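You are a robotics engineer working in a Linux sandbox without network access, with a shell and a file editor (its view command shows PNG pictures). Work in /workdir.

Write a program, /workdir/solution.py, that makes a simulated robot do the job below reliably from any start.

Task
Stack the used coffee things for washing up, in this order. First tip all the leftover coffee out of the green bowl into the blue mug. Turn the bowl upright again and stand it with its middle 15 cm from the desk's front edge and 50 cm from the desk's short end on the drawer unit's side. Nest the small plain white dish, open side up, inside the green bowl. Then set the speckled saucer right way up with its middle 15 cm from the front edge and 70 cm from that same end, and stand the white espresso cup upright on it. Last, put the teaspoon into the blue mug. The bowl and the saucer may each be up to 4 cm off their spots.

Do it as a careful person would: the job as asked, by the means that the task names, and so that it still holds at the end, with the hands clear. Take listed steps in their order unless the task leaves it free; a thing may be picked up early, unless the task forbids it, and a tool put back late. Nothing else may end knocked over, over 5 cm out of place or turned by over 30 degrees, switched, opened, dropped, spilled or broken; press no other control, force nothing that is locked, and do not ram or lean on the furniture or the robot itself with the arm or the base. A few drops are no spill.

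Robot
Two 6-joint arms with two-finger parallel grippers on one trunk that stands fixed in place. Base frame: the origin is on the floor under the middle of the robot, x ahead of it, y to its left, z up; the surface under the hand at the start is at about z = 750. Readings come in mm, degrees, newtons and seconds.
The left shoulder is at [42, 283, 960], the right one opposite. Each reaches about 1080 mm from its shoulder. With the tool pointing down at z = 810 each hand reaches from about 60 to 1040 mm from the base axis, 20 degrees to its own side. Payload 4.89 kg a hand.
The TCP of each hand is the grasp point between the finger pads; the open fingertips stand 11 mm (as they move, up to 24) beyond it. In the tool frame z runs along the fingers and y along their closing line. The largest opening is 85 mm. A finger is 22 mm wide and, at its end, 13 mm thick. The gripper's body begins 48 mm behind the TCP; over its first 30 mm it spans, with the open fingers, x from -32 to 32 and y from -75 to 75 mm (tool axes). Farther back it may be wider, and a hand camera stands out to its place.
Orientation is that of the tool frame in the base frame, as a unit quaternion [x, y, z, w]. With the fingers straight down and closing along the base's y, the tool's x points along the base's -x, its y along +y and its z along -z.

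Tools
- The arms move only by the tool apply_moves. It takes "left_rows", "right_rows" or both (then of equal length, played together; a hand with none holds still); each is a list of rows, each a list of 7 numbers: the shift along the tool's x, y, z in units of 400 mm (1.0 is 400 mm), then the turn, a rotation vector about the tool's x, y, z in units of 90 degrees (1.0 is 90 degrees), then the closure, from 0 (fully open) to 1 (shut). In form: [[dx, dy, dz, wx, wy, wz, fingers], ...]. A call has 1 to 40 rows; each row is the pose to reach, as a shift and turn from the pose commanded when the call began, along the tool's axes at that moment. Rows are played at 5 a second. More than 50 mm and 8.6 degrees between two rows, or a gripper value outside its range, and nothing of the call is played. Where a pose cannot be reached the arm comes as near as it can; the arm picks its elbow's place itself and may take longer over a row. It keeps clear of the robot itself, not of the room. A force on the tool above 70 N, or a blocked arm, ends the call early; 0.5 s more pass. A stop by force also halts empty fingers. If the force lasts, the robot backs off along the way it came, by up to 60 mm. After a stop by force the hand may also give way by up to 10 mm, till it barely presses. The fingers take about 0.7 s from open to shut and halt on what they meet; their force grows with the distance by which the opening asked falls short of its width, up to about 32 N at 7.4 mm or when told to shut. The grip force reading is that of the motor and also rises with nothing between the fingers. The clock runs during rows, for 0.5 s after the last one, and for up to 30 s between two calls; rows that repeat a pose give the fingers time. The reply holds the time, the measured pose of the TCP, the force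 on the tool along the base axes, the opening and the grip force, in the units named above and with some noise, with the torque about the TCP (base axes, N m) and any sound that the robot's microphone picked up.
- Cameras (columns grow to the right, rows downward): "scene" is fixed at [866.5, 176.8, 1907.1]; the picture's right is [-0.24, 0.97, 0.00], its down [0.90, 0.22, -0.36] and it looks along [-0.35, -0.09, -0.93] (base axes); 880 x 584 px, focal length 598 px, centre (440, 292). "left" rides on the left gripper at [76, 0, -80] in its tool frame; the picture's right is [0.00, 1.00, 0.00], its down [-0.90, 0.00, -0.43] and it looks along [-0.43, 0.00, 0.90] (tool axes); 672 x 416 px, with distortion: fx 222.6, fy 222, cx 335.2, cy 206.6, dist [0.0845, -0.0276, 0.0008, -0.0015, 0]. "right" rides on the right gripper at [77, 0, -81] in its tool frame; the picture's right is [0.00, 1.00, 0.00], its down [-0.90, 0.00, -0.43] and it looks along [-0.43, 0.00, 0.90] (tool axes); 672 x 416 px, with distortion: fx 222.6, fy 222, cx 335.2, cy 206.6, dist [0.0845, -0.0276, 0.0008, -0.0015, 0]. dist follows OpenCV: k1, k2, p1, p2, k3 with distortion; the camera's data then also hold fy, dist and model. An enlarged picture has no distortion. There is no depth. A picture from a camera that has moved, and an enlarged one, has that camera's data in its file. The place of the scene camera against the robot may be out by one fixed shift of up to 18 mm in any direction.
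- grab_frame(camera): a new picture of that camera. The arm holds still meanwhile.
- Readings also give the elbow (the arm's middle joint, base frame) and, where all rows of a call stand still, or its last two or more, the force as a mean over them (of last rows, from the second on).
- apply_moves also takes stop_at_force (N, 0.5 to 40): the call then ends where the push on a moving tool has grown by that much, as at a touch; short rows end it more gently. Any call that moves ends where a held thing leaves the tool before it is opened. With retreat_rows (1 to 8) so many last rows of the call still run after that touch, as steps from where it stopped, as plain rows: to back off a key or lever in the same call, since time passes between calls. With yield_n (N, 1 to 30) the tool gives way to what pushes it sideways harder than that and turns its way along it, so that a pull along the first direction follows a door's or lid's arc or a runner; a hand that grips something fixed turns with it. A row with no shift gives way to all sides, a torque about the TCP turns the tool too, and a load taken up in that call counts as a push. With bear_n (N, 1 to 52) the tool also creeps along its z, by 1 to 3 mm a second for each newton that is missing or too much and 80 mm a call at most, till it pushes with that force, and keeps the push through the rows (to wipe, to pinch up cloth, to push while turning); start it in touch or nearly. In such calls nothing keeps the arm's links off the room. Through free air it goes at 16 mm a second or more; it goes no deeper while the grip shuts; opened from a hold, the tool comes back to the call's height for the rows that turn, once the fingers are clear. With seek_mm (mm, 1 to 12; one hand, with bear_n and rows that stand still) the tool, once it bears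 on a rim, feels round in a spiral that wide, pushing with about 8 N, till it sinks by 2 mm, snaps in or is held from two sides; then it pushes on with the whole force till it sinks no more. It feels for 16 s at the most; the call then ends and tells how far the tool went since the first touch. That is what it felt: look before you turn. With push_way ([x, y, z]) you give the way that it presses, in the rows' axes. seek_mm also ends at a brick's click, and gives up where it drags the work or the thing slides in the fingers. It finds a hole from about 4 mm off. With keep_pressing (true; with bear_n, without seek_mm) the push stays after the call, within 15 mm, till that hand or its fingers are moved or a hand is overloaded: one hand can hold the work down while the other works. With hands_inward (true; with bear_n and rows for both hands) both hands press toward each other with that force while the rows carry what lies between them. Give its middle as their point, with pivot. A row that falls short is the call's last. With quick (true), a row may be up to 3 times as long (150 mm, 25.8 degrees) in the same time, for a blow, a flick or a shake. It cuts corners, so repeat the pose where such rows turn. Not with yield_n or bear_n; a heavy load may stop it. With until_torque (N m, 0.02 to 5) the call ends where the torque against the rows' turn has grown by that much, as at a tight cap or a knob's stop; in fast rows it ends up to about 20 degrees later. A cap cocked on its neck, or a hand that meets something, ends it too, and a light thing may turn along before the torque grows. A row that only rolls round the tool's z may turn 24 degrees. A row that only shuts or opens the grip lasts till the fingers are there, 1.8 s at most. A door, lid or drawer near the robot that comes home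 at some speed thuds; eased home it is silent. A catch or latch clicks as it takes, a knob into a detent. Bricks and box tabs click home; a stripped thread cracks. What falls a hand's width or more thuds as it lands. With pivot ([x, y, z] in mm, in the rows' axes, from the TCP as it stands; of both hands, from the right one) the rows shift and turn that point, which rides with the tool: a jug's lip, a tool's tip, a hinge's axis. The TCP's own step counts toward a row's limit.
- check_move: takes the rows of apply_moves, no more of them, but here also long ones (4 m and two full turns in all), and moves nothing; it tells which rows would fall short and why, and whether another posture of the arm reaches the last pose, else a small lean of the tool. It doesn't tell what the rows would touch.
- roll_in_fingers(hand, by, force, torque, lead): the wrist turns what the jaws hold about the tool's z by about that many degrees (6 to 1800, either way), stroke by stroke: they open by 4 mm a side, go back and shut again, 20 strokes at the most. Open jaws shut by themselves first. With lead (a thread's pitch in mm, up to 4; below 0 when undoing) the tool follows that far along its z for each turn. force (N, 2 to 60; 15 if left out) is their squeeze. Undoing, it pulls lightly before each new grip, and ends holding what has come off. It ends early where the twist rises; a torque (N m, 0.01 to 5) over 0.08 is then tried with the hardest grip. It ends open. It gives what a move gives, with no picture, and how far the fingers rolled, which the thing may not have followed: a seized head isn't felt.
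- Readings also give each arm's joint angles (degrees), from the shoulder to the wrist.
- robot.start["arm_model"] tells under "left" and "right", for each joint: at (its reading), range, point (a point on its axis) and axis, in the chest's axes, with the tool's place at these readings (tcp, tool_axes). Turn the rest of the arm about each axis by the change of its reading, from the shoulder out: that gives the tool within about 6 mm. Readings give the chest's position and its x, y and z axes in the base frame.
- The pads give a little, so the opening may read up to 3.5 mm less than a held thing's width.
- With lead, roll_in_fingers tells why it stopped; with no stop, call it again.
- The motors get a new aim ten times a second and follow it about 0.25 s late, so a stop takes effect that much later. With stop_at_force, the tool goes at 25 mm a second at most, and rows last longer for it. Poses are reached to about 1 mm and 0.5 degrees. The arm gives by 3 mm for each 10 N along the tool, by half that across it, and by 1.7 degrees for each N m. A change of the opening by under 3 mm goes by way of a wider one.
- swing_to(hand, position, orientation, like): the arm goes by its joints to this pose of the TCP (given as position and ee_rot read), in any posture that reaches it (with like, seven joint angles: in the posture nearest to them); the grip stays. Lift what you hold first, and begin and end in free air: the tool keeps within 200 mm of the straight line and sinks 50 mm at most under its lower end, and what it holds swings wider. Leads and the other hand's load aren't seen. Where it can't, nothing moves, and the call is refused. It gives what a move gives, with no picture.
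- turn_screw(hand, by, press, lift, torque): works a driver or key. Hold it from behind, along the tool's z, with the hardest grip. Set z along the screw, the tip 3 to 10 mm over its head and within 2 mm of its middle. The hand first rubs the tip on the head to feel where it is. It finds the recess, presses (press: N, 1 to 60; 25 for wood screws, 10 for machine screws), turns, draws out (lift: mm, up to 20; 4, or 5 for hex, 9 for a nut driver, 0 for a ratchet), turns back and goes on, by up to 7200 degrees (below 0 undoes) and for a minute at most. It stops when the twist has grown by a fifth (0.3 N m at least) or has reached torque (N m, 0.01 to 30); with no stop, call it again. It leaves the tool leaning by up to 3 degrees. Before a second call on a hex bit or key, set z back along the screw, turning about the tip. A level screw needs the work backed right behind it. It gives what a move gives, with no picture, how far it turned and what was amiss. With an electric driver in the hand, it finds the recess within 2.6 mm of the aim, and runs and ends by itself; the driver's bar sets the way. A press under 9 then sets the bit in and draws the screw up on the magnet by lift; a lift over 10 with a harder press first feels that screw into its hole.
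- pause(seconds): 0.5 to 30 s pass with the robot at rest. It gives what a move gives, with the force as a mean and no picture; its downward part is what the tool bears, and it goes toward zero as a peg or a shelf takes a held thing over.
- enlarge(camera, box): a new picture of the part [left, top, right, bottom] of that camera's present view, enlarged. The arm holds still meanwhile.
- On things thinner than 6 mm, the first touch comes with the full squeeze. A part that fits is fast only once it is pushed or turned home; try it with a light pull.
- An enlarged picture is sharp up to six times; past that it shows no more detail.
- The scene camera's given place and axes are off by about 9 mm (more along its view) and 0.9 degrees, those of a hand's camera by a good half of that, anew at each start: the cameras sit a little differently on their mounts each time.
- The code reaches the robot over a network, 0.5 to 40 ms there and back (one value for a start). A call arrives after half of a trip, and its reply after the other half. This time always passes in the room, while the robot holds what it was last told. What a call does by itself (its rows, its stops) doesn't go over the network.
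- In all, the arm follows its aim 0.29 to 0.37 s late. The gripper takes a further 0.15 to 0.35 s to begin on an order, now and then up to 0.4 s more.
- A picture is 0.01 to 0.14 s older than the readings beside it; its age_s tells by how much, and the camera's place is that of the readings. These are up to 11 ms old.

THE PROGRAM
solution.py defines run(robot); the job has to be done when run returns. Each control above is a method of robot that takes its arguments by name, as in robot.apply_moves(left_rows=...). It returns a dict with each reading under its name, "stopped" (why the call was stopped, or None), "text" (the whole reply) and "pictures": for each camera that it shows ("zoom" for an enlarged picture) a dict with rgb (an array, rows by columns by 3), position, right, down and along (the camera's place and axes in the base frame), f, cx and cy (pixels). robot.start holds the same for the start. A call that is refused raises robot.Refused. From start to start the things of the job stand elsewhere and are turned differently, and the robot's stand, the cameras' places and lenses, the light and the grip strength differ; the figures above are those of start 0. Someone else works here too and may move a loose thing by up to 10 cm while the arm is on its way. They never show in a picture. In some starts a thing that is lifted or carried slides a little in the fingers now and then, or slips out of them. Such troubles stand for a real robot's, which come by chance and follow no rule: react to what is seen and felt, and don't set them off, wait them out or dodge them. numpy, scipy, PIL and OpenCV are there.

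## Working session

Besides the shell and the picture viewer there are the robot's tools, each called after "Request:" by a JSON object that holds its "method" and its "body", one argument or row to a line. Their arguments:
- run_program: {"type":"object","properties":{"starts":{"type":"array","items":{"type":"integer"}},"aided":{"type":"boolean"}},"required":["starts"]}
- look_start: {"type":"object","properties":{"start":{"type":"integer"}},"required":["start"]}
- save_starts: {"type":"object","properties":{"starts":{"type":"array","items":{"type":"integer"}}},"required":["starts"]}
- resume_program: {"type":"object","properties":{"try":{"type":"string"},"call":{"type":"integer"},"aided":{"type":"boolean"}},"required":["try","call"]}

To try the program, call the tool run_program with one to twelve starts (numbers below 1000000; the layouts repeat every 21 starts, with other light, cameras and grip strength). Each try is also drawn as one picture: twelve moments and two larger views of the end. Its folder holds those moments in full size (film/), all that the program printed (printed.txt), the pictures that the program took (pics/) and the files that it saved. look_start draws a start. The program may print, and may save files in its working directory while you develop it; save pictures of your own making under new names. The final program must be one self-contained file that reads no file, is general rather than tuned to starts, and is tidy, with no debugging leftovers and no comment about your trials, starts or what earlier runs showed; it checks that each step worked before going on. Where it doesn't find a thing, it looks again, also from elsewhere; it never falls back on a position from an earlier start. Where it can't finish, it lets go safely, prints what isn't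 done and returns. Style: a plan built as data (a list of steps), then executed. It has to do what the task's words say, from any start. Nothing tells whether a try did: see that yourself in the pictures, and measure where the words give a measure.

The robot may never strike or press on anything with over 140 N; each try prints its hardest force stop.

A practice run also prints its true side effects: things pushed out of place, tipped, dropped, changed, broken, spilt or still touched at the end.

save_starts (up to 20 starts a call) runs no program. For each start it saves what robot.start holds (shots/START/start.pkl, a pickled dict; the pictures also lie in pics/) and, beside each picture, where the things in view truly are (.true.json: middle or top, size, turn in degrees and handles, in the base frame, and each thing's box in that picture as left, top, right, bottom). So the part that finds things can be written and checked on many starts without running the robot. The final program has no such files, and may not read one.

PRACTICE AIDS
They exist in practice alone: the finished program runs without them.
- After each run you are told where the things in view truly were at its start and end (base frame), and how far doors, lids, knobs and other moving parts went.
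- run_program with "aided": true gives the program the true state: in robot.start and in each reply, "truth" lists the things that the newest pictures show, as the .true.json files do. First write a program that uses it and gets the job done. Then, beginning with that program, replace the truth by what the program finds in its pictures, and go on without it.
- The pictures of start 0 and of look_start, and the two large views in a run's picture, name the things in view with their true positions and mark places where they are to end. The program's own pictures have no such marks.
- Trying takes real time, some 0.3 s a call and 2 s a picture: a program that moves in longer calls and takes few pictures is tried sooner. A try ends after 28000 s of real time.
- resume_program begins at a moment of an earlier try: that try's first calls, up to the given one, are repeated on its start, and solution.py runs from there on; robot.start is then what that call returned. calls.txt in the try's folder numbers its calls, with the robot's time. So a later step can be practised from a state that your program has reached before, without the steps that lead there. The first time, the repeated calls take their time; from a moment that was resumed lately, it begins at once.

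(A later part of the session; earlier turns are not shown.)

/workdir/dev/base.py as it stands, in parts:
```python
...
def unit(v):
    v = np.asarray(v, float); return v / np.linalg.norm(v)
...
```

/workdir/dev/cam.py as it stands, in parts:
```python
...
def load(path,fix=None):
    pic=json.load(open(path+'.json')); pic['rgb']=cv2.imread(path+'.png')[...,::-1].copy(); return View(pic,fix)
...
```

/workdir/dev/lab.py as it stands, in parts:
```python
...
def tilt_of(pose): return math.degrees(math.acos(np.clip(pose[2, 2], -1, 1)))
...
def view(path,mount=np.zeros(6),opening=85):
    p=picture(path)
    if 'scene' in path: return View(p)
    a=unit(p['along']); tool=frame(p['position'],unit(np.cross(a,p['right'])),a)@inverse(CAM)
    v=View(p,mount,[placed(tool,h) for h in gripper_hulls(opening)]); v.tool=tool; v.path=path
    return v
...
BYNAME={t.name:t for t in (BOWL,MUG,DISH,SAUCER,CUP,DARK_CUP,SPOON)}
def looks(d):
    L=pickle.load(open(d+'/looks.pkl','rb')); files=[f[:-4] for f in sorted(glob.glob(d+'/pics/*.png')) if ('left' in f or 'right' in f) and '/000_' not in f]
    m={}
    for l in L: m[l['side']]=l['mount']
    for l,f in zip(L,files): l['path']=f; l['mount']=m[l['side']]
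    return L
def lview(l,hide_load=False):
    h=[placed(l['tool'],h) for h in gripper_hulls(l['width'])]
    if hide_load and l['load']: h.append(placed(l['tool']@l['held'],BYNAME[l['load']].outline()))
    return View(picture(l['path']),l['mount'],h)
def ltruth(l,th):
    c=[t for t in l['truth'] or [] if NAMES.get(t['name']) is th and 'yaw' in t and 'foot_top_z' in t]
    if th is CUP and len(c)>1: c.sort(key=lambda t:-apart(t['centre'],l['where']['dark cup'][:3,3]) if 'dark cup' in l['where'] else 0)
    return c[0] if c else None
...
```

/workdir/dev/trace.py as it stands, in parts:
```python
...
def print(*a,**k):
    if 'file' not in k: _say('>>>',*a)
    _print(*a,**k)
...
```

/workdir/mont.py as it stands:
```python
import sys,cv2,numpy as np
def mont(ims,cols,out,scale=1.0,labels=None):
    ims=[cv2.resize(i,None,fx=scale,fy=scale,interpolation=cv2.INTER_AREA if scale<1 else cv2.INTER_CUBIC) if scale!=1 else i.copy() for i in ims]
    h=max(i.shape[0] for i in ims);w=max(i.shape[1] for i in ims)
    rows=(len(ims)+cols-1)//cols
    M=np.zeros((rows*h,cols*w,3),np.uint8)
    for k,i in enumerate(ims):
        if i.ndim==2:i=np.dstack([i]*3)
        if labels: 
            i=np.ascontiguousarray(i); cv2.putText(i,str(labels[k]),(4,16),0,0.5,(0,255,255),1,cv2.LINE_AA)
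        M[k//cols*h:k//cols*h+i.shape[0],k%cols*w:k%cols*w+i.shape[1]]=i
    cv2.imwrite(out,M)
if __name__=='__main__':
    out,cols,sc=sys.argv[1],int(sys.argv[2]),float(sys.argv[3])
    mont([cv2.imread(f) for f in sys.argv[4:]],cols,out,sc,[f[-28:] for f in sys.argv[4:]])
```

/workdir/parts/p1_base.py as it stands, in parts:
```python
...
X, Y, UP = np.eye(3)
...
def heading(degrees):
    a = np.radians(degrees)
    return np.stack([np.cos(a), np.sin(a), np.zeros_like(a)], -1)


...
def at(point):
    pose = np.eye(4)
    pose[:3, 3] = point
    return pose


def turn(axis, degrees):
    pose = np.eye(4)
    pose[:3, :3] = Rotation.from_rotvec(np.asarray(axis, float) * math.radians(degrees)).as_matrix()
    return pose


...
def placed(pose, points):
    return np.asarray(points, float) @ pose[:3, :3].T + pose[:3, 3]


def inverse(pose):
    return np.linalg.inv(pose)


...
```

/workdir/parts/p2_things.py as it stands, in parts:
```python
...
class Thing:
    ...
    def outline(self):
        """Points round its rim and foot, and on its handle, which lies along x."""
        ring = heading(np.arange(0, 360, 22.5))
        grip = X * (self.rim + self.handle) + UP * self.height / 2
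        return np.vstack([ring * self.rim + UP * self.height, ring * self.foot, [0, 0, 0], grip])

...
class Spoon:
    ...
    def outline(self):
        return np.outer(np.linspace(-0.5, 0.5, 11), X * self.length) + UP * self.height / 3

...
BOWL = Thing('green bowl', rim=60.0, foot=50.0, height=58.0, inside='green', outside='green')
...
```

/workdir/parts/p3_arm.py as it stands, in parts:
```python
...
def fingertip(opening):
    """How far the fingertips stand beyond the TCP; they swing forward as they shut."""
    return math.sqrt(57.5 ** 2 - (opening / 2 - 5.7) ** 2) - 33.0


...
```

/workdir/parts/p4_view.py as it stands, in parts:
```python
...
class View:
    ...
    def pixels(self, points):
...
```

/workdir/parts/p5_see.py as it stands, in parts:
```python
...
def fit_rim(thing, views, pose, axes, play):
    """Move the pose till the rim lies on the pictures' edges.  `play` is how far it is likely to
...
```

```bash
cd /workdir && cat > dev/t34.py <<'E'
# all slides in the fingers, from the truth
exec(open('/workdir/dev/lab.py').read())
n=Counter()
for d in sorted(glob.glob('runs/0[23]*')):
    if not os.path.exists(d+'/looks.pkl'): continue
    L=pickle.load(open(d+'/looks.pkl','rb')); last=None
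    for i,l in enumerate(L):
        if not l['load']: last=None; continue
        th=BYNAME[l['load']]; t=ltruth(l,th)
        if not t: continue
        r=placed(inverse(l['tool']),t['centre'])
        if last is None or last[0] is not th: n[th.name]+=1
        elif np.linalg.norm(r-last[1])>4 and l['width']>0.5: print(d[5:],i,th.name,'at',last[1].round(),'slid',(r-last[1]).round(),'tilt',t['tilt'],'believed',round(tilt_of(l['tool']@l['held'])),'w',last[2],l['width'],'dt',round(l['t']-last[3]))
        last=(th,r,l['width'],l['t'])
print(n)
E
python dev/t34.py; cat > dev/t33.py <<'E'
exec(open('/workdir/dev/lab.py').read())
ims=[];lab=[]
for a in sys.argv[1:]:
    d,i=a.split(':'); i=int(i)
    l=looks('runs/'+d)[i]; th=BYNAME[l['load']]; v=lview(l); im=v.rgb[...,::-1].copy()
    t=ltruth(l,th); p=l['tool']@l['held']
    im=cv2.resize(im,None,fx=2,fy=2,interpolation=cv2.INTER_CUBIC)
    for u in v.pixels(placed(p,th.outline()[:32])): cv2.circle(im,(int(u[0]*2+1),int(u[1]*2+1)),2,(255,255,0),-1)
    ims.append(im[200:750,370:970]); lab.append(d+' %d'%i)
mont(ims,3,'v/a.png',0.85,lab)
E
python dev/t33.py 038_start223:33 038_start223:34 038_start223:35 038_start230:33 038_start230:34 038_start230:35
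```

```text
032_start6 30 teaspoon at [-13.   0.  31.] slid [ 7. -0. -3.] tilt 7 believed 0 w 7.9 7.3 dt 6
036_start2 15 green bowl at [ -2. -54.  30.] slid [0. 0. 5.] tilt 2 believed 0 w 2.9 2.9 dt 20
037_start2 18 green bowl at [ -2. -53.  30.] slid [ 1. -0.  6.] tilt 2 believed 0 w 3.3 2.8 dt 5
037_start2 34 saucer at [ -0. -12.  70.] slid [0. 7. 8.] tilt 27 believed 1 w 2.0 1.2 dt 6
037_start2 88 saucer at [-2. -8. 74.] slid [1. 6. 4.] tilt 30 believed 0 w 2.0 1.4 dt 2
038_start211 24 saucer at [ -0. -12.  70.] slid [-0.  3.  6.] tilt 23 believed 0 w 1.7 1.0 dt 4
038_start223 34 espresso cup at [-18.   0.   9.] slid [-7. -1. 18.] tilt 15 believed 0 w 60.0 60.0 dt 6
038_start223 50 espresso cup at [-24.  -0.  28.] slid [-0.  1. -5.] tilt 12 believed 0 w 60.0 60.0 dt 3
038_start230 34 espresso cup at [16. -0.  7.] slid [ 6. -1. 29.] tilt 21 believed 0 w 59.9 60.5 dt 5
038_start230 53 espresso cup at [23. -1. 37.] slid [ 2.  1. -4.] tilt 19 believed 0 w 60.5 60.5 dt 2
Counter({'green bowl': 52, 'saucer': 41, 'espresso cup': 40, 'white dish': 37, 'teaspoon': 33})
```

View /workdir/v/a.png

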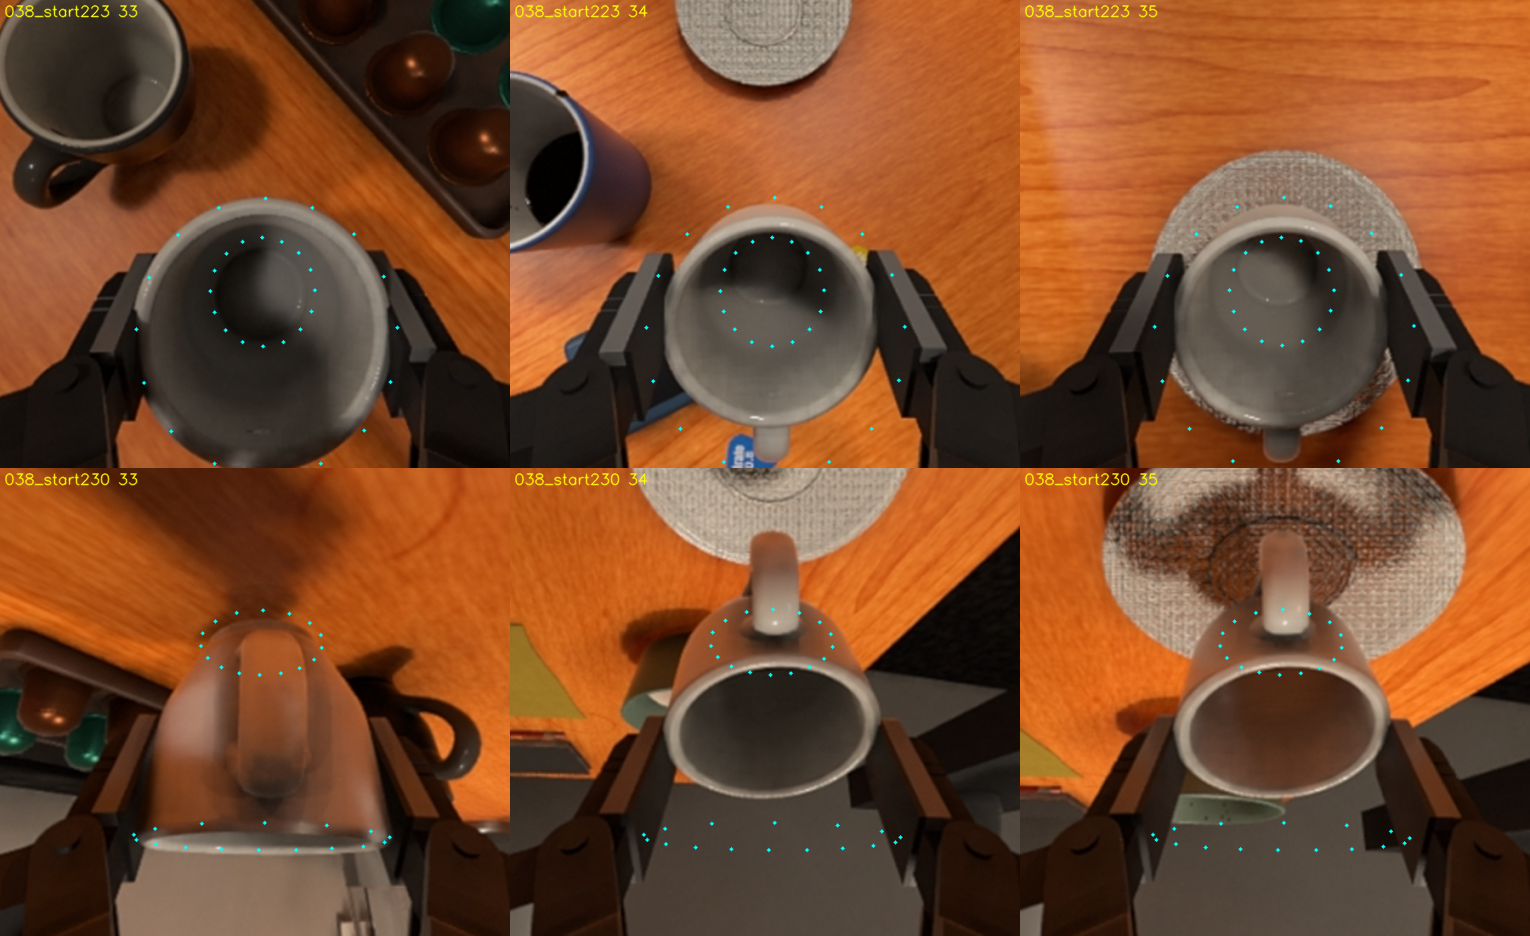

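```bash
cd /workdir && cat > dev/t35.py <<'E'
exec(open('/workdir/dev/lab.py').read())
from scipy.ndimage import gaussian_filter1d
K=0.05; WID=2.6; INSET=1.6; DOWN=1.0
def fit_held(thing, view, pose, axes, play):
    circle = placed(inverse(axes) @ pose, heading(np.arange(0, 360, 6.0)) * (thing.rim - INSET) + UP * (thing.height - DOWN))
    def scores(moves, blur):
        turns = Rotation.from_rotvec(moves[:, 3:] * play[3:], degrees=True).as_matrix()
        points = placed(axes, circle @ turns.transpose(0, 2, 1) + moves[:, None, :3] * play[:3])
        tones = cv2.GaussianBlur(view.tones, (0, 0), blur)
        across = unit(np.cross(np.roll(points, 1, 1) - np.roll(points, -1, 1), points - view.eye)) * WID
        where = view.pixels(points)
        step = view.pixels(points + across) - where
        top, one, other = (cv2.remap(tones, np.float32(where + k * step), None, cv2.INTER_LINEAR) for k in (0, 1, -1))
        seen = cv2.remap(view.free, np.float32(where), None, cv2.INTER_NEAREST)
        edges = np.linalg.norm(gaussian_filter1d(np.array([top - one, top - other]) * seen[..., None], 1.2, 2, mode='wrap') * np.float32([1, 1, 0.6]), axis=-1)
        edges = edges / (edges + K)
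        return np.sum(edges[0] * edges[1] * seen, 1) / np.maximum(seen.sum(1), 20)
    chance = np.random.default_rng(0); best = np.zeros((1, 6))
    for rnd, shrink in enumerate(0.5 ** np.arange(6)):
        moves = np.vstack([best, np.zeros(6), best[chance.integers(len(best), size=3000 if rnd==0 else 900)] + chance.normal(size=(3000 if rnd==0 else 900, 6)) * np.maximum(shrink, [0,.4,0,.4,0,0])*[1,1,1,1,1,1]*(1 if rnd==0 else 0.5)])
        s = scores(moves, 0.5 + 1.5 * shrink); m = s - 0.006 * np.sum(moves ** 2, 1)
        o = np.argsort(-m)[:int(30 * shrink) + 1]; best = moves[o]
    a = best[0] * play
    return axes @ at(a[:3]) @ turn(a[3:], 1) @ inverse(axes) @ pose, s[o[0]], s[len(best) if 0 else -901]
if __name__=='__main__':
  for d in sys.argv[1:]:
    L=looks(d); first=None; n=0
    for i,l in enumerate(L):
        if l['load'] not in ('green bowl','white dish','espresso cup'): first=None; continue
        if first is None: first=l['held']; n=0
        n+=1
        if n>5: continue
        th=BYNAME[l['load']]; t=ltruth(l,th); pinch=l['tool']@at(UP*(fingertip(l['width'])-10)); t0=time.time()
        q,s,s0=fit_held(th,lview(l),l['tool']@first,pinch,np.array([5,0.8,14,1.2,12,0.3]))
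        mid=placed(q,UP*th.height/2+X*th.handle/2)
        print(d[-3:],i,th.name[:5],'%.2f/%.2f'%(s,s0),t and (mid-t['centre']).round().astype(int).tolist(),'tilt %d/%s'%(round(tilt_of(q)),t and t['tilt']),'w0' if l['width']<.5 else '',end=' | ')
    print()
E
python dev/t35.py runs/038_start21* runs/038_start220 > v/1.txt & time python dev/t35.py runs/038_start22[1-9] runs/038_start230; wait; cat v/1.txt
```

```text
221 9 green 0.87/0.51 [0, -3, 3] tilt 2/2  | 221 10 green 0.80/0.45 [-2, -1, 4] tilt 41/39  | 221 11 green 0.80/0.45 [-2, -1, 4] tilt 40/39  | 221 12 green 0.82/0.60 [-2, 2, 4] tilt 2/1  | 221 13 green 0.89/0.59 [-1, 2, 4] tilt 2/1  | 221 17 white 0.69/0.32 [3, 3, -9] tilt 17/2  | 221 18 white 0.75/0.29 [1, 3, -15] tilt 18/2  | 221 19 white 0.77/0.31 [1, 6, -15] tilt 19/2  | 221 28 espre 0.76/0.63 [-1, -1, 1] tilt 4/0  | 221 29 espre 0.76/0.64 [0, -2, 0] tilt 6/0  | 221 30 espre 0.78/0.66 [0, 0, 1] tilt 3/0  | 
223 9 green 0.88/0.64 [-2, -2, 5] tilt 1/2  | 223 10 green 0.74/0.40 [-1, 1, 6] tilt 42/40  | 223 11 green 0.78/0.40 [-3, 12, 20] tilt 41/40  | 223 12 green 0.86/0.65 [-2, -1, 5] tilt 1/1  | 223 13 green 0.87/0.59 [-1, -2, 4] tilt 1/1  | 223 17 white 0.76/0.39 [-2, -4, 3] tilt 1/2  | 223 18 white 0.73/0.35 [-2, 10, -21] tilt 24/1  | 223 19 white 0.75/0.43 [-3, 9, -22] tilt 22/1  | 223 33 espre 0.83/0.70 [-2, -3, 7] tilt 11/0  | 223 34 espre 0.82/0.57 [1, 0, 8] tilt 11/15  | 223 35 espre 0.78/0.45 [-1, 2, 14] tilt 20/15  | 223 36 espre 0.80/0.38 [-2, 2, 8] tilt 12/9  | 223 37 espre 0.80/0.60 [1, 0, 8] tilt 5/8  | 
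225 9 green 0.87/0.42 [0, -3, 5] tilt 1/1  | 225 10 green 0.76/0.47 [-2, -1, 4] tilt 40/40  | 225 11 green 0.76/0.47 [-2, -1, 4] tilt 40/40  | 225 12 green 0.87/0.42 [-4, 0, 5] tilt 1/2  | 225 13 green 0.85/0.37 [-3, -2, 4] tilt 1/1  | 225 17 white 0.86/0.73 [0, 2, 5] tilt 5/1  | 225 18 white 0.87/0.74 [-2, 2, 5] tilt 3/1  | 225 19 white 0.81/0.67 [-1, 1, 12] tilt 4/0  | 225 28 espre 0.78/0.53 [-1, 1, 0] tilt 9/0  | 225 29 espre 0.81/0.52 [-1, -2, -1] tilt 9/0  | 225 30 espre 0.82/0.37 [1, -3, -1] tilt 8/3  | 
229 9 green 0.89/0.61 [-2, -4, 6] tilt 0/1  | 229 10 green 0.78/0.41 [-2, 3, 6] tilt 41/39  | 229 11 green 0.78/0.40 [-2, 3, 6] tilt 41/39  | 229 12 green 0.83/0.72 [-3, -2, 5] tilt 2/2  | 229 13 green 0.88/0.66 [-2, -4, 5] tilt 1/1  | 229 17 white 0.69/0.32 [3, 3, -8] tilt 18/2  | 229 18 white 0.75/0.32 [-1, 1, -15] tilt 20/1  | 229 19 white 0.76/0.31 [0, 2, -16] tilt 19/0  | 229 20 white 0.76/0.29 [-1, -1, -15] tilt 19/0  | 229 21 white 0.73/0.36 [-1, -1, -15] tilt 20/1  | 229 26 green 0.86/0.54 [-2, -1, 2] tilt 3/2  | 229 27 green 0.86/0.57 [-1, 0, 2] tilt 1/1  | 229 32 white 0.86/0.57 [-2, -1, 3] tilt 0/1  | 229 33 white 0.86/0.56 [-1, 0, 4] tilt 1/0  | 229 34 white 0.85/0.53 [-1, 1, 4] tilt 1/0  | 229 43 espre 0.74/0.59 [2, 1, -1] tilt 9/0  | 229 44 espre 0.74/0.34 [1, -2, -2] tilt 8/3  | 229 45 espre 0.77/0.33 [2, -2, -2] tilt 8/3  | 
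230 9 green 0.89/0.52 [-2, -3, 5] tilt 1/2  | 230 10 green 0.75/0.28 [-2, 2, 4] tilt 41/39  | 230 11 green 0.75/0.27 [-2, 2, 4] tilt 41/39  | 230 12 green 0.84/0.41 [1, -3, 10] tilt 9/2  | 230 13 green 0.51/0.25 [10, 107, 59] tilt 8/0 w0 | 230 17 green 0.87/0.49 [-2, -2, 2] tilt 3/2  | 230 18 green 0.86/0.33 [-3, -1, 4] tilt 1/1  | 230 22 white 0.86/0.51 [0, -1, 6] tilt 7/1  | 230 23 white 0.87/0.55 [-1, -1, 5] tilt 8/1  | 230 24 white 0.82/0.54 [-1, 1, 5] tilt 1/1  | 230 33 espre 0.79/0.59 [-2, -1, 1] tilt 4/0  | 230 34 espre 0.81/0.03 [-1, -4, 1] tilt 20/21  | 230 35 espre 0.82/0.15 [-1, -4, 2] tilt 19/21  | 230 36 espre 0.83/0.17 [-1, -2, 2] tilt 20/21  | 230 37 espre 0.82/0.12 [-1, -3, 1] tilt 19/21  | 
210 9 green 0.89/0.69 [-1, -2, 4] tilt 1/1  | 210 10 green 0.76/0.40 [-1, 3, 5] tilt 42/40  | 210 11 green 0.76/0.40 [-1, 3, 5] tilt 42/40  | 210 12 green 0.84/0.60 [-2, -1, 4] tilt 1/1  | 210 13 green 0.88/0.58 [-2, -2, 4] tilt 1/1  | 210 17 white 0.86/0.70 [1, 1, 5] tilt 1/0  | 210 18 white 0.87/0.68 [1, 1, 4] tilt 2/1  | 210 19 white 0.80/0.58 [0, 0, 7] tilt 5/0  | 210 29 espre 0.84/0.72 [-2, 1, 7] tilt 10/0  | 210 30 espre 0.81/0.67 [-1, 0, 5] tilt 4/1  | 210 31 espre 0.74/0.61 [0, 0, 3] tilt 10/1  | 
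211 9 green 0.88/0.36 [1, -1, 3] tilt 2/2  | 211 10 green 0.77/0.47 [1, -2, 4] tilt 41/39  | 211 11 green 0.77/0.47 [1, -2, 4] tilt 41/39  | 211 12 green 0.81/0.31 [-1, 0, 4] tilt 1/2  | 211 13 green 0.84/0.29 [-1, -1, 2] tilt 2/3  | 211 17 white 0.85/0.57 [-3, -5, 4] tilt 2/1  | 211 18 white 0.83/0.59 [1, -3, 17] tilt 12/1  | 211 19 white 0.83/0.61 [0, -2, 2] tilt 1/1  | 211 28 espre 0.78/0.62 [2, 2, -2] tilt 11/0  | 211 29 espre 0.79/0.67 [0, -1, 1] tilt 1/0  | 211 30 espre 0.84/0.70 [0, 0, 2] tilt 0/0  | 
213 9 green 0.87/0.66 [1, 0, 2] tilt 2/1  | 213 10 green 0.76/0.55 [0, -2, 2] tilt 41/40  | 213 11 green 0.76/0.54 [0, -2, 1] tilt 41/40  | 213 12 green 0.83/0.62 [-2, 0, 2] tilt 1/2  | 213 13 green 0.84/0.55 [0, -2, 2] tilt 2/2  | 213 20 white 0.78/0.32 [2, -1, 10] tilt 39/1  | 213 21 white 0.65/0.32 [4, 6, -27] tilt 1/1  | 213 22 white 0.72/0.28 [7, 11, -28] tilt 26/1  | 213 31 espre 0.74/0.52 [1, 1, -1] tilt 10/0  | 213 32 espre 0.81/0.63 [1, -2, 2] tilt 1/0  | 213 33 espre 0.81/0.65 [0, -2, 1] tilt 0/0  | 
214 9 green 0.89/0.52 [-1, -3, 6] tilt 0/1  | 214 10 green 0.77/0.28 [-1, 2, 6] tilt 41/40  | 214 11 green 0.77/0.28 [-1, 2, 6] tilt 41/40  | 214 12 green 0.85/0.50 [-3, -2, 5] tilt 1/1  | 214 13 green 0.88/0.49 [-1, -3, 5] tilt 1/0  | 214 17 white 0.86/0.57 [0, 3, 4] tilt 0/0  | 214 18 white 0.88/0.66 [-1, 1, 7] tilt 7/1  | 214 19 white 0.83/0.63 [-2, 2, 5] tilt 1/1  | 214 28 espre 0.74/0.60 [1, -1, 0] tilt 8/0  | 214 29 espre 0.77/0.57 [1, -1, 3] tilt 2/0  | 214 30 espre 0.77/0.64 [1, 0, 1] tilt 1/0  | 
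220 9 green 0.89/0.69 [-1, -2, 4] tilt 1/2  | 220 10 green 0.79/0.43 [-2, 2, 4] tilt 41/40  | 220 11 green 0.79/0.43 [-2, 2, 4] tilt 41/40  | 220 12 green 0.85/0.63 [-2, -1, 4] tilt 1/1  | 220 13 green 0.86/0.52 [-2, -2, 4] tilt 2/0  | 220 17 white 0.87/0.53 [2, 0, 8] tilt 4/0  | 220 18 white 0.89/0.64 [1, 1, 6] tilt 7/2  | 220 19 white 0.82/0.54 [0, 3, 6] tilt 0/2  | 220 28 espre 0.72/0.52 [4, 5, -2] tilt 10/1  | 220 29 espre 0.77/0.54 [0, -1, 2] tilt 2/1  | 220 30 espre 0.81/0.63 [-2, 0, 1] tilt 1/1  | 
real	0m43.649s
user	1m6.934s
sys	0m10.862s
```

```bash
cd /workdir && cat > dev/t36.py <<'E'
exec(open('/workdir/dev/lab.py').read())
for d in sys.argv[1:]:
    L=looks(d); first=None; n=0
    for i,l in enumerate(L):
        if l['load'] not in ('espresso cup',): first=None; continue
        if first is None: first=l['held']; n=0
        n+=1
        if n>5: continue
        th=BYNAME[l['load']]; t=ltruth(l,th); v=lview(l); p=l['tool']@first; out=[]
        rim=placed(first,UP*th.height)
        for z,r in [(0,0)]+list(itertools.product((14,28),(-15,15))):
            ax=l['tool']@at(rim+UP*z); s=ax@turn(Y,r)@at(-rim)@first
            q,share=fit_rim(th,[v],s,ax,np.array([3,0.8,4,1.2,6,0.3]))
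            mid=placed(q,UP*th.height/2+X*th.handle/2)
            out.append('%.2f e%d t%d'%(share,np.linalg.norm(mid-t['centre']),round(tilt_of(q))))
        print(d[-3:],i,'true',t['tilt'],'eye %d'%(placed(inverse(p),v.eye)[2]-th.height),' | '.join(out))
E
python dev/t36.py runs/038_start21* runs/038_start220 > v/1.txt & time python dev/t36.py runs/038_start22[1-9] runs/038_start230; wait; cat v/1.txt
```

```text
221 28 true 0 eye 7 0.13 e1 t2 | 0.24 e15 t8 | 0.02 e9 t10 | 0.43 e45 t19 | 0.15 e23 t15
221 29 true 0 eye 6 0.07 e3 t0 | 0.39 e13 t9 | 0.11 e9 t10 | 0.60 e46 t35 | 0.00 e21 t15
221 30 true 0 eye 6 0.07 e2 t0 | 0.00 e16 t10 | 0.13 e9 t10 | 0.68 e45 t35 | 0.09 e19 t16
223 33 true 0 eye 94 1.00 e1 t1 | 1.00 e7 t17 | 0.47 e17 t19 | 0.53 e13 t25 | 0.58 e30 t17
223 34 true 15 eye 94 1.00 e7 t1 | 1.00 e13 t20 | 1.00 e2 t11 | 1.00 e13 t21 | 0.63 e6 t3
223 35 true 15 eye 94 0.91 e28 t3 | 1.00 e23 t34 | 0.61 e23 t22 | 0.43 e9 t20 | 0.57 e25 t28
223 36 true 9 eye 94 1.00 e26 t11 | 1.00 e18 t37 | 0.90 e8 t15 | 0.43 e10 t23 | 0.45 e26 t20
223 37 true 8 eye 94 1.00 e23 t7 | 0.93 e14 t28 | 1.00 e2 t5 | 0.93 e13 t27 | 0.00 e18 t11
225 28 true 0 eye 13 0.33 e2 t0 | 0.30 e11 t2 | 0.04 e5 t15 | 0.38 e42 t23 | 0.00 e19 t15
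225 29 true 0 eye 13 0.80 e3 t1 | 0.48 e27 t23 | 0.00 e8 t13 | 0.52 e46 t28 | 0.02 e21 t15
225 30 true 3 eye 13 0.35 e2 t1 | 0.07 e10 t1 | 0.00 e10 t12 | 0.59 e48 t27 | 0.00 e23 t15
229 43 true 0 eye 13 0.20 e1 t0 | 0.26 e17 t5 | 0.00 e9 t13 | 0.48 e46 t27 | 0.00 e21 t16
229 44 true 3 eye 13 0.14 e1 t2 | 0.15 e14 t4 | 0.00 e10 t12 | 0.52 e49 t28 | 0.00 e21 t16
229 45 true 3 eye 13 0.20 e1 t2 | 0.11 e13 t2 | 0.04 e10 t12 | 0.66 e48 t26 | 0.00 e22 t16
230 33 true 0 eye 9 0.15 e2 t2 | 0.20 e9 t2 | 0.02 e5 t16 | 0.36 e43 t24 | 0.00 e20 t15
230 34 true 21 eye 9 0.11 e28 t6 | 0.39 e10 t29 | 0.11 e20 t15 | 1.00 e9 t21 | 0.00 e9 t15
230 35 true 21 eye 9 0.17 e27 t6 | 0.22 e9 t23 | 0.07 e25 t16 | 1.00 e14 t19 | 0.02 e9 t15
230 36 true 21 eye 9 0.13 e29 t2 | 0.33 e8 t25 | 0.09 e26 t17 | 1.00 e14 t19 | 0.08 e10 t15
230 37 true 21 eye 9 0.20 e29 t6 | 1.00 e9 t23 | 0.22 e24 t15 | 0.96 e7 t21 | 0.00 e9 t15
210 29 true 0 eye 97 1.00 e1 t1 | 1.00 e5 t16 | 0.48 e17 t18 | 0.68 e11 t29 | 0.58 e24 t20
210 30 true 1 eye 97 1.00 e1 t1 | 1.00 e5 t17 | 1.00 e2 t2 | 0.55 e12 t23 | 0.51 e21 t13
210 31 true 1 eye 97 1.00 e1 t1 | 1.00 e7 t19 | 0.60 e19 t18 | 0.58 e18 t20 | 0.58 e33 t20
211 28 true 0 eye 17 0.39 e2 t1 | 0.31 e20 t9 | 0.04 e7 t15 | 0.60 e39 t35 | 0.00 e18 t17
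211 29 true 0 eye 17 1.00 e1 t1 | 0.57 e11 t9 | 0.00 e7 t15 | 0.57 e45 t33 | 0.14 e21 t13
211 30 true 0 eye 17 1.00 e1 t1 | 0.68 e9 t5 | 0.00 e6 t15 | 0.55 e37 t28 | 0.08 e22 t13
213 31 true 0 eye 17 0.31 e2 t0 | 0.20 e17 t6 | 0.00 e6 t15 | 0.43 e42 t23 | 0.00 e21 t15
213 32 true 0 eye 16 0.56 e2 t1 | 0.45 e13 t12 | 0.00 e7 t14 | 0.42 e43 t21 | 0.15 e22 t13
213 33 true 0 eye 17 0.55 e0 t2 | 0.58 e10 t5 | 0.00 e8 t14 | 0.60 e47 t26 | 0.08 e21 t16
214 28 true 0 eye 11 0.18 e2 t0 | 0.00 e13 t2 | 0.00 e8 t12 | 0.47 e46 t29 | 0.00 e21 t15
214 29 true 0 eye 11 0.11 e1 t0 | 0.00 e16 t6 | 0.00 e8 t13 | 0.22 e40 t19 | 0.00 e23 t15
214 30 true 0 eye 11 0.05 e1 t1 | 0.00 e17 t6 | 0.00 e5 t16 | 0.61 e49 t29 | 0.07 e21 t15
220 28 true 1 eye 16 0.18 e1 t1 | 0.13 e17 t4 | 0.00 e8 t14 | 0.38 e44 t24 | 0.00 e22 t16
220 29 true 1 eye 16 0.22 e2 t1 | 0.43 e13 t7 | 0.00 e9 t13 | 0.46 e48 t26 | 0.02 e22 t15
220 30 true 1 eye 16 0.81 e2 t2 | 0.62 e10 t6 | 0.00 e8 t13 | 0.59 e47 t24 | 0.02 e21 t17
real	0m6.868s
user	0m12.088s
sys	0m0.395s
```

```bash
cd /workdir && cat > dev/t37.py <<'E'
# the bowl's in-hand fit from a wrong belief
exec(open('/workdir/dev/lab.py').read())
rng=np.random.default_rng(1); R={}
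for d in sys.argv[1:]:
    L=looks(d)
    for i,l in enumerate(L):
        if l['load']!='green bowl' or l['width']<.5 or i>12: continue
        v=lview(l); pinch=l['tool']@at(UP*(fingertip(l['width'])-10)); p=l['tool']@l['held']
        true,_=fit_rim(BOWL,[v],p,pinch,np.array([2,0.8,3,1.2,4,0.3]))
        for z,r in ((0,0),(8,5),(15,-10),(22,15),(10,-20),(25,0)):
            s=pinch@at(-z*UP)@turn(Y,r)@inverse(pinch)@true
            for name,play,n in (('now',[2,.8,3,1.2,4,.3],1),('wide',[2,.8,8,1.2,8,.3],1),('wide2',[2,.8,8,1.2,8,.3],2)):
                q=s
                for _ in range(n): q,share=fit_rim(BOWL,[v],q,pinch,np.array(play))
                e=np.linalg.norm((placed(q,BOWL.outline()[:16]).mean(0)-placed(true,BOWL.outline()[:16]).mean(0))); a=np.degrees(np.arccos(min(1,q[:3,2]@true[:3,2])))
                R.setdefault((z,r,name),[]).append((share,e,a))
for k,v in R.items():
    v=np.array(v); ok=(v[:,1]<4)&(v[:,2]<4)
    print(k,'right %d/%d'%(ok.sum(),len(v)),'min share right %.2f'%v[ok,0].min(initial=1),'wrong: shares',np.sort(v[~ok,0])[::-1][:5].round(2),'worst passing(.85) %s'%v[(v[:,0]>.85)][:,1:].max(0,initial=0).round())
E
time python dev/t37.py runs/038_start2[12][0-5]
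```

```text
(0, 0, 'now') right 32/32 min share right 0.86 wrong: shares [] worst passing(.85) [1. 1.]
(0, 0, 'wide') right 32/32 min share right 0.86 wrong: shares [] worst passing(.85) [1. 1.]
(0, 0, 'wide2') right 32/32 min share right 0.86 wrong: shares [] worst passing(.85) [1. 1.]
(8, 5, 'now') right 32/32 min share right 0.98 wrong: shares [] worst passing(.85) [2. 2.]
(8, 5, 'wide') right 32/32 min share right 0.95 wrong: shares [] worst passing(.85) [2. 2.]
(8, 5, 'wide2') right 32/32 min share right 0.91 wrong: shares [] worst passing(.85) [2. 2.]
(15, -10, 'now') right 5/32 min share right 0.95 wrong: shares [0.95 0.95 0.95 0.88 0.88] worst passing(.85) [10. 10.]
(15, -10, 'wide') right 29/32 min share right 0.90 wrong: shares [0.89 0.74 0.72] worst passing(.85) [5. 8.]
(15, -10, 'wide2') right 29/32 min share right 0.93 wrong: shares [0.88 0.74 0.72] worst passing(.85) [6. 8.]
(22, 15, 'now') right 0/32 min share right 1.00 wrong: shares [0.96 0.95 0.9  0.77 0.74] worst passing(.85) [22.  4.]
(22, 15, 'wide') right 0/32 min share right 1.00 wrong: shares [1.   1.   1.   0.81 0.78] worst passing(.85) [19.  4.]
(22, 15, 'wide2') right 4/32 min share right 0.66 wrong: shares [0.9  0.85 0.85 0.82 0.8 ] worst passing(.85) [18.  4.]
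(10, -20, 'now') right 0/32 min share right 1.00 wrong: shares [0.97 0.95 0.9  0.88 0.82] worst passing(.85) [13. 14.]
(10, -20, 'wide') right 28/32 min share right 0.82 wrong: shares [0.97 0.85 0.77 0.74] worst passing(.85) [13. 13.]
(10, -20, 'wide2') right 28/32 min share right 0.95 wrong: shares [0.95 0.82 0.8  0.74] worst passing(.85) [12. 11.]
(25, 0, 'now') right 0/32 min share right 1.00 wrong: shares [0.96 0.93 0.93 0.9  0.88] worst passing(.85) [31. 12.]
(25, 0, 'wide') right 8/32 min share right 0.65 wrong: shares [0.96 0.96 0.88 0.85 0.85] worst passing(.85) [23.  6.]
(25, 0, 'wide2') right 16/32 min share right 0.98 wrong: shares [1.   0.96 0.78 0.78 0.77] worst passing(.85) [23.  5.]
real	0m32.101s
user	0m32.040s
sys	0m0.227s
```

```bash
cd /workdir; ls; wc -l parts/*; cat build.sh; ls runs | tail -15
```

```text
build.sh
dev
mont.py
parts
pics
runs
shots
show_true.py
solution.py
start0
v
   99 parts/p1_base.py
   66 parts/p2_things.py
  124 parts/p3_arm.py
  155 parts/p4_view.py
  234 parts/p5_see.py
  147 parts/p6_hand.py
   91 parts/p7_grips.py
  359 parts/p8_cell.py
  229 parts/p9_plan.py
 1504 total
#!/bin/sh
cd /workdir; cat parts/p*.py > solution.py
for f in "$@"; do cat dev/$f.py >> solution.py; done
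python -c "import ast;ast.parse(open('solution.py').read())"
036_start12
036_start2
037_start12
037_start2
037_start5
038_start210
038_start211
038_start213
038_start214
038_start220
038_start221
038_start223
038_start225
038_start229
038_start230
```

```bash
cd /workdir; cat parts/p1* parts/p2* parts/p3*
```

```text
"""Stack the used coffee things for washing up.

The job is the list PLAN at the end of this file; run() works through it.
Lengths are in mm and angles in degrees, in the robot's base frame.  A pose is a
4 x 4 matrix; a thing's pose has its origin under its middle and z up its axis.
"""
import contextlib
import copy
import itertools
import math
from collections import Counter
from dataclasses import dataclass

import cv2
import numpy as np
from scipy.ndimage import gaussian_filter
from scipy.optimize import least_squares
from scipy.spatial.transform import Rotation, Slerp

DESK_Z = 750.0
FULL_OPENING = 85.0
X, Y, UP = np.eye(3)


class Trouble(Exception):
    """Something was not as it should be; the step is taken up again."""


class AwkwardGrip(Trouble):
    """The load cannot be brought to its place the way it is held."""


# ---------------------------------------------------------------- geometry

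def unit(v):
    v = np.asarray(v, float)
    return v / np.linalg.norm(v, axis=-1, keepdims=True)


def heading(degrees):
    a = np.radians(degrees)
    return np.stack([np.cos(a), np.sin(a), np.zeros_like(a)], -1)


def bearing(v):
    return math.degrees(math.atan2(v[1], v[0]))


def wrapped(degrees):
    return (degrees + 180.0) % 360.0 - 180.0


def apart(a, b):
    """Level distance between two points."""
    return math.hypot(a[0] - b[0], a[1] - b[1])


def at(point):
    pose = np.eye(4)
    pose[:3, 3] = point
    return pose


def turn(axis, degrees):
    pose = np.eye(4)
    pose[:3, :3] = Rotation.from_rotvec(np.asarray(axis, float) * math.radians(degrees)).as_matrix()
    return pose


def frame(origin, y, z):
    pose = at(origin)
    pose[:3, :3] = np.column_stack([np.cross(y, z), y, z])
    return pose


def placed(pose, points):
    return np.asarray(points, float) @ pose[:3, :3].T + pose[:3, 3]


def inverse(pose):
    return np.linalg.inv(pose)


def angle_between(a, b):
    """Angle of the turn from pose(s) a to pose(s) b."""
    trace = np.sum(a[..., :3, :3] * b[..., :3, :3], axis=(-1, -2))
    return np.degrees(np.arccos(np.clip((trace - 1) / 2, -1, 1)))


def blend(poses, knots, where):
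    """Poses between the given ones, which stand at the rising values `knots`."""
    poses = np.asarray(poses)
    out = np.tile(np.eye(4), (len(where), 1, 1))
    out[:, :3, :3] = Slerp(knots, Rotation.from_matrix(poses[:, :3, :3]))(where).as_matrix()
    for i in range(3):
        out[:, i, 3] = np.interp(where, knots, poses[:, i, 3])
    return out


# ---------------------------------------------------------------- the things and the room

@dataclass(frozen=True)
class Thing:
    """A round piece of crockery: outer radii at rim and foot, and how far a handle stands out."""
    name: str
    rim: float
    foot: float
    height: float
    inside: str = 'white'
    outside: str = 'white'
    handle: float = 0.0

    def outline(self):
        """Points round its rim and foot, and on its handle, which lies along x."""
        ring = heading(np.arange(0, 360, 22.5))
        grip = X * (self.rim + self.handle) + UP * self.height / 2
        return np.vstack([ring * self.rim + UP * self.height, ring * self.foot, [0, 0, 0], grip])

    def posts(self, pose):
        """Upright tubes (x, y, radius, half the wall's thickness, top) that hold it where it stands."""
        top = pose[2, 3] + self.height
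        grips = placed(pose, np.outer([0.2, 0.5, 0.8], X * self.handle) + X * self.rim)
        return [[*pose[:2, 3], self.rim - 2, 2, top]] + [[*p[:2], 0, 8, top - 5] for p in grips if self.handle]


@dataclass(frozen=True)
class Spoon:
    """Its x runs from the end of its handle to the tip of its bowl."""
    name: str
    length: float
    height: float

    def outline(self):
        return np.outer(np.linspace(-0.5, 0.5, 11), X * self.length) + UP * self.height / 3

    def posts(self, pose):
        return [[*p[:2], 0, 15 if i > 6 else 8, p[2] + self.height * 2 / 3]
                for i, p in enumerate(placed(pose, self.outline()))]


BOWL = Thing('green bowl', rim=60.0, foot=50.0, height=58.0, inside='green', outside='green')
MUG = Thing('blue mug', rim=39.0, foot=38.0, height=95.0, outside='blue', handle=38.0)
DISH = Thing('white dish', rim=47.5, foot=43.0, height=31.0)
SAUCER = Thing('saucer', rim=59.5, foot=25.0, height=16.0)
CUP = Thing('espresso cup', rim=30.5, foot=20.0, height=56.5, handle=24.0)
DARK_CUP = Thing('dark cup', rim=30.5, foot=20.0, height=56.5, outside='dark', handle=24.0)
SPOON = Spoon('teaspoon', length=140.0, height=14.0)
FLOOR = 5.0     # from a piece's foot to its bottom inside

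# Tall parts of the room to keep out of.  Each is a range of depth behind the desk's front
# edge, of distance from its end on the drawer side, and of height over its top.
KEEP_OUT = {
    'lamp shade': [(400, 570), (75, 245), (325, 800)],
    'lamp post': [(560, 780), (20, 220), (0, 800)],
    'wall shelf': [(630, 900), (-200, 2000), (560, 1200)],
    'back wall': [(800, 900), (-200, 2000), (0, 1200)],
    'side wall': [(-500, 900), (-300, -130), (0, 1200)],
    'coffee machine': [(550, 900), (970, 1400), (0, 260)],
    'instruments': [(0, 600), (1090, 2000), (0, 70)],
    'monitor': [(450, 900), (1400, 2000), (0, 600)],
}
# The glass jug hardly shows in pictures, so its corner is kept clear too: depth, distance, bearing.
JUG, JUG_CORNER = Thing('glass jug', rim=62.0, foot=60.0, height=210.0, handle=52.0), (688, 402, 110)


# ---------------------------------------------------------------- the arms

def fingertip(opening):
    """How far the fingertips stand beyond the TCP; they swing forward as they shut."""
    return math.sqrt(57.5 ** 2 - (opening / 2 - 5.7) ** 2) - 33.0


def finger_balls(opening):
    """Balls (x, y, z, radius) round the fingers and their links, in the tool frame."""
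    half, tip = opening / 2, fingertip(opening)
    one_side = np.array([[0, half + 4, tip - 8, 10], [0, half + 6, tip - 26, 11],
                         [0, half + 33, -8.5 - 0.3 * opening, 7], [0, half + 27, tip - 54, 13],
                         [0, 45 + opening / 5, -50, 13], [0, 58, -70, 20]])
    return np.vstack([one_side, one_side * [1, -1, 1, 1]])


HAND_BALLS = np.array([[0, 0, -80, 34], [0, 0, -110, 42], [0, 0, -155, 42], [0, 0, -205, 44],
                       [0, 0, -262, 54], [80, 0, -92, 28], [50, 0, -118, 22]], float)
LINK_BALLS = 13     # so many balls stand for an arm's links, which feel no touch
CAMERA = np.array([76.5, 0, -80.5])
TRUNK = np.array([[-150, -560, -960], [178, 560, -148]])     # a box about the chest


def carried(poses, balls):
    """Balls given in the tool frame, in the base frame for each of the poses."""
    centres = balls[:, :3] @ poses[:, :3, :3].transpose(0, 2, 1) + poses[:, None, :3, 3]
    return np.concatenate([centres, np.broadcast_to(balls[:, 3:], (len(poses), len(balls), 1))], -1)


class Arm:
    """Closed-form kinematics of one arm, elbow up, with sizes from the robot's own model."""

    JOINTS = [0, 1, 3, 4, 5, 6]

    def __init__(self, start, side):
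        model = start['arm_model'][side]
        chest = at(start['chest position'])
        point = placed(chest, model['point'])[self.JOINTS]
        axis = unit(np.array(model['axis'])[self.JOINTS])
        tool = frame(placed(chest, model['tcp']), *unit(model['tool_axes'])[1:])
        across = axis[1]
        wrist = point[5] + axis[5] * ((point[4] - point[5]) @ axis[5])
        self.shoulder = np.array([point[0, 0], point[0, 1], point[1, 2]])
        self.offsets = (np.array([point[1], point[2], wrist]) - self.shoulder) @ across
        self.upper, self.fore = np.linalg.norm(np.cross(point[2:4] - point[1:3], across), axis=1)
        self.link = np.linalg.norm(wrist - point[4])
        self.hand = np.linalg.norm(tool[:3, 3] - wrist)
        self.sign = np.sign([axis[0] @ UP, 1, axis[2] @ across, axis[3] @ across,
                             axis[4] @ (wrist - point[4]), axis[5] @ tool[:3, 2]])
        self.range = np.array(model['range'])[self.JOINTS]
        self.zero = np.array(model['at'])[self.JOINTS] - self.sign * self._angles(tool[None])[0]

    def _angles(self, poses):
        z = poses[:, :3, 2]
        wrist = poses[:, :3, 3] - self.hand * z - self.shoulder
        with np.errstate(invalid='ignore', divide='ignore'):
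            swing = (np.arctan2(wrist[:, 1], wrist[:, 0])
                     - np.arcsin(self.offsets[2] / np.hypot(wrist[:, 0], wrist[:, 1])))
            out = heading(np.degrees(swing))
            across = np.cross(UP, out)
            link = unit(np.cross(z, across))
            end = wrist - self.link * link
            far, high = np.sum(end * out, 1), end[:, 2]
            bend = np.arccos((far ** 2 + high ** 2 - self.upper ** 2 - self.fore ** 2)
                             / (2 * self.upper * self.fore))
            lift = np.arctan2(-high, far) - np.arctan2(self.fore * np.sin(bend),
                                                       self.upper + self.fore * np.cos(bend))
            pitch = np.arctan2(-link[:, 2], np.sum(link * out, 1)) - lift - bend
            yaw = -np.arccos(np.sum(z * across, 1))
            x = poses[:, :3, 0]
            roll = np.arctan2(np.sum(x * np.cross(z, link), 1), np.sum(x * link, 1))
        return np.degrees(np.column_stack([swing, lift, bend, pitch, yaw, roll]))

    def joints(self, poses):
        """Joint readings for each pose; NaN where it is out of reach."""
        middle = self.range.mean(1)
        return middle + wrapped(self.zero + self.sign * self._angles(poses) - middle)

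    def balls(self, joints):
        """Balls round the links between shoulder and wrist."""
        angles = (joints - self.zero) * self.sign
        out = heading(angles[:, 0])
        slopes = np.radians(np.cumsum(angles[:, 1:4], 1)).T[:, :, None]
        upper, fore, link = out * np.cos(slopes) - UP * np.sin(slopes)
        elbow = self.shoulder + self.upper * upper
        end = elbow + self.fore * fore
        inner, outer, wrist = (offset * np.cross(UP, out) for offset in self.offsets)
        parts = [(self.shoulder + inner + t * (elbow - self.shoulder), 62) for t in (0.5, 0.75, 1)]
        parts += [(elbow + outer, 66)]
        parts += [(elbow + outer + t * (end - elbow), 60) for t in (0.22, 0.45, 0.68, 0.9, 1.08)]
        parts += [(end + t * wrist, 54) for t in (-0.1, 0.45)]
        parts += [(end + wrist + t * link, 54) for t in (-25, 45)]
        return np.stack([np.column_stack([p, np.full(len(p), r)]) for p, r in parts], 1)

    def root(self, joints):
        """Balls round the shoulder, for one set of joint readings."""
        inner = self.offsets[0] * heading((joints[0] - self.zero[0]) * self.sign[0] + 90)
        return np.array([[*(self.shoulder + offset), 80] for offset in (-UP * 90, 0, inner)])

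    def ease(self, joints):
        """Degrees left before a joint's stop, a stretched elbow or a straight wrist."""
        stops = np.minimum(joints - self.range[:, 0], self.range[:, 1] - joints).min(1)
        straight = np.minimum(np.abs(joints[:, 4]), 180 - np.abs(joints[:, 4])) - 12
        return np.nan_to_num(np.minimum.reduce([stops, straight, joints[:, 2] - 12]), nan=-99.0)


class Obstacles:
    """What an arm has to keep clear of: posts (upright tubes), boxes and balls."""

    def __init__(self, posts, boxes, balls):
        self.posts, self.boxes, self.balls = posts, boxes, balls

    def gap(self, balls):
        """The least gap for each row of balls."""
        p, radius = balls[:, :, None, :3].astype(np.float32), balls[:, :, 3]
        gaps = [np.linalg.norm(p - self.balls[:, :3], axis=-1) - self.balls[:, 3],
                np.linalg.norm(p - np.clip(p, self.boxes[:, 0], self.boxes[:, 1]), axis=-1)]
        x, y, tube, wall, top = np.float32(self.posts.T)
        aside, above = np.abs(np.hypot(p[..., 0] - x, p[..., 1] - y) - tube) - wall, p[..., 2] - top
        gaps.append(np.hypot(np.maximum(aside, 0), np.maximum(above, 0))
                    + np.minimum(np.maximum(aside, above), 0))
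        return np.nan_to_num((np.concatenate(gaps, -1).min(-1) - radius).min(-1), nan=-99.0)
```

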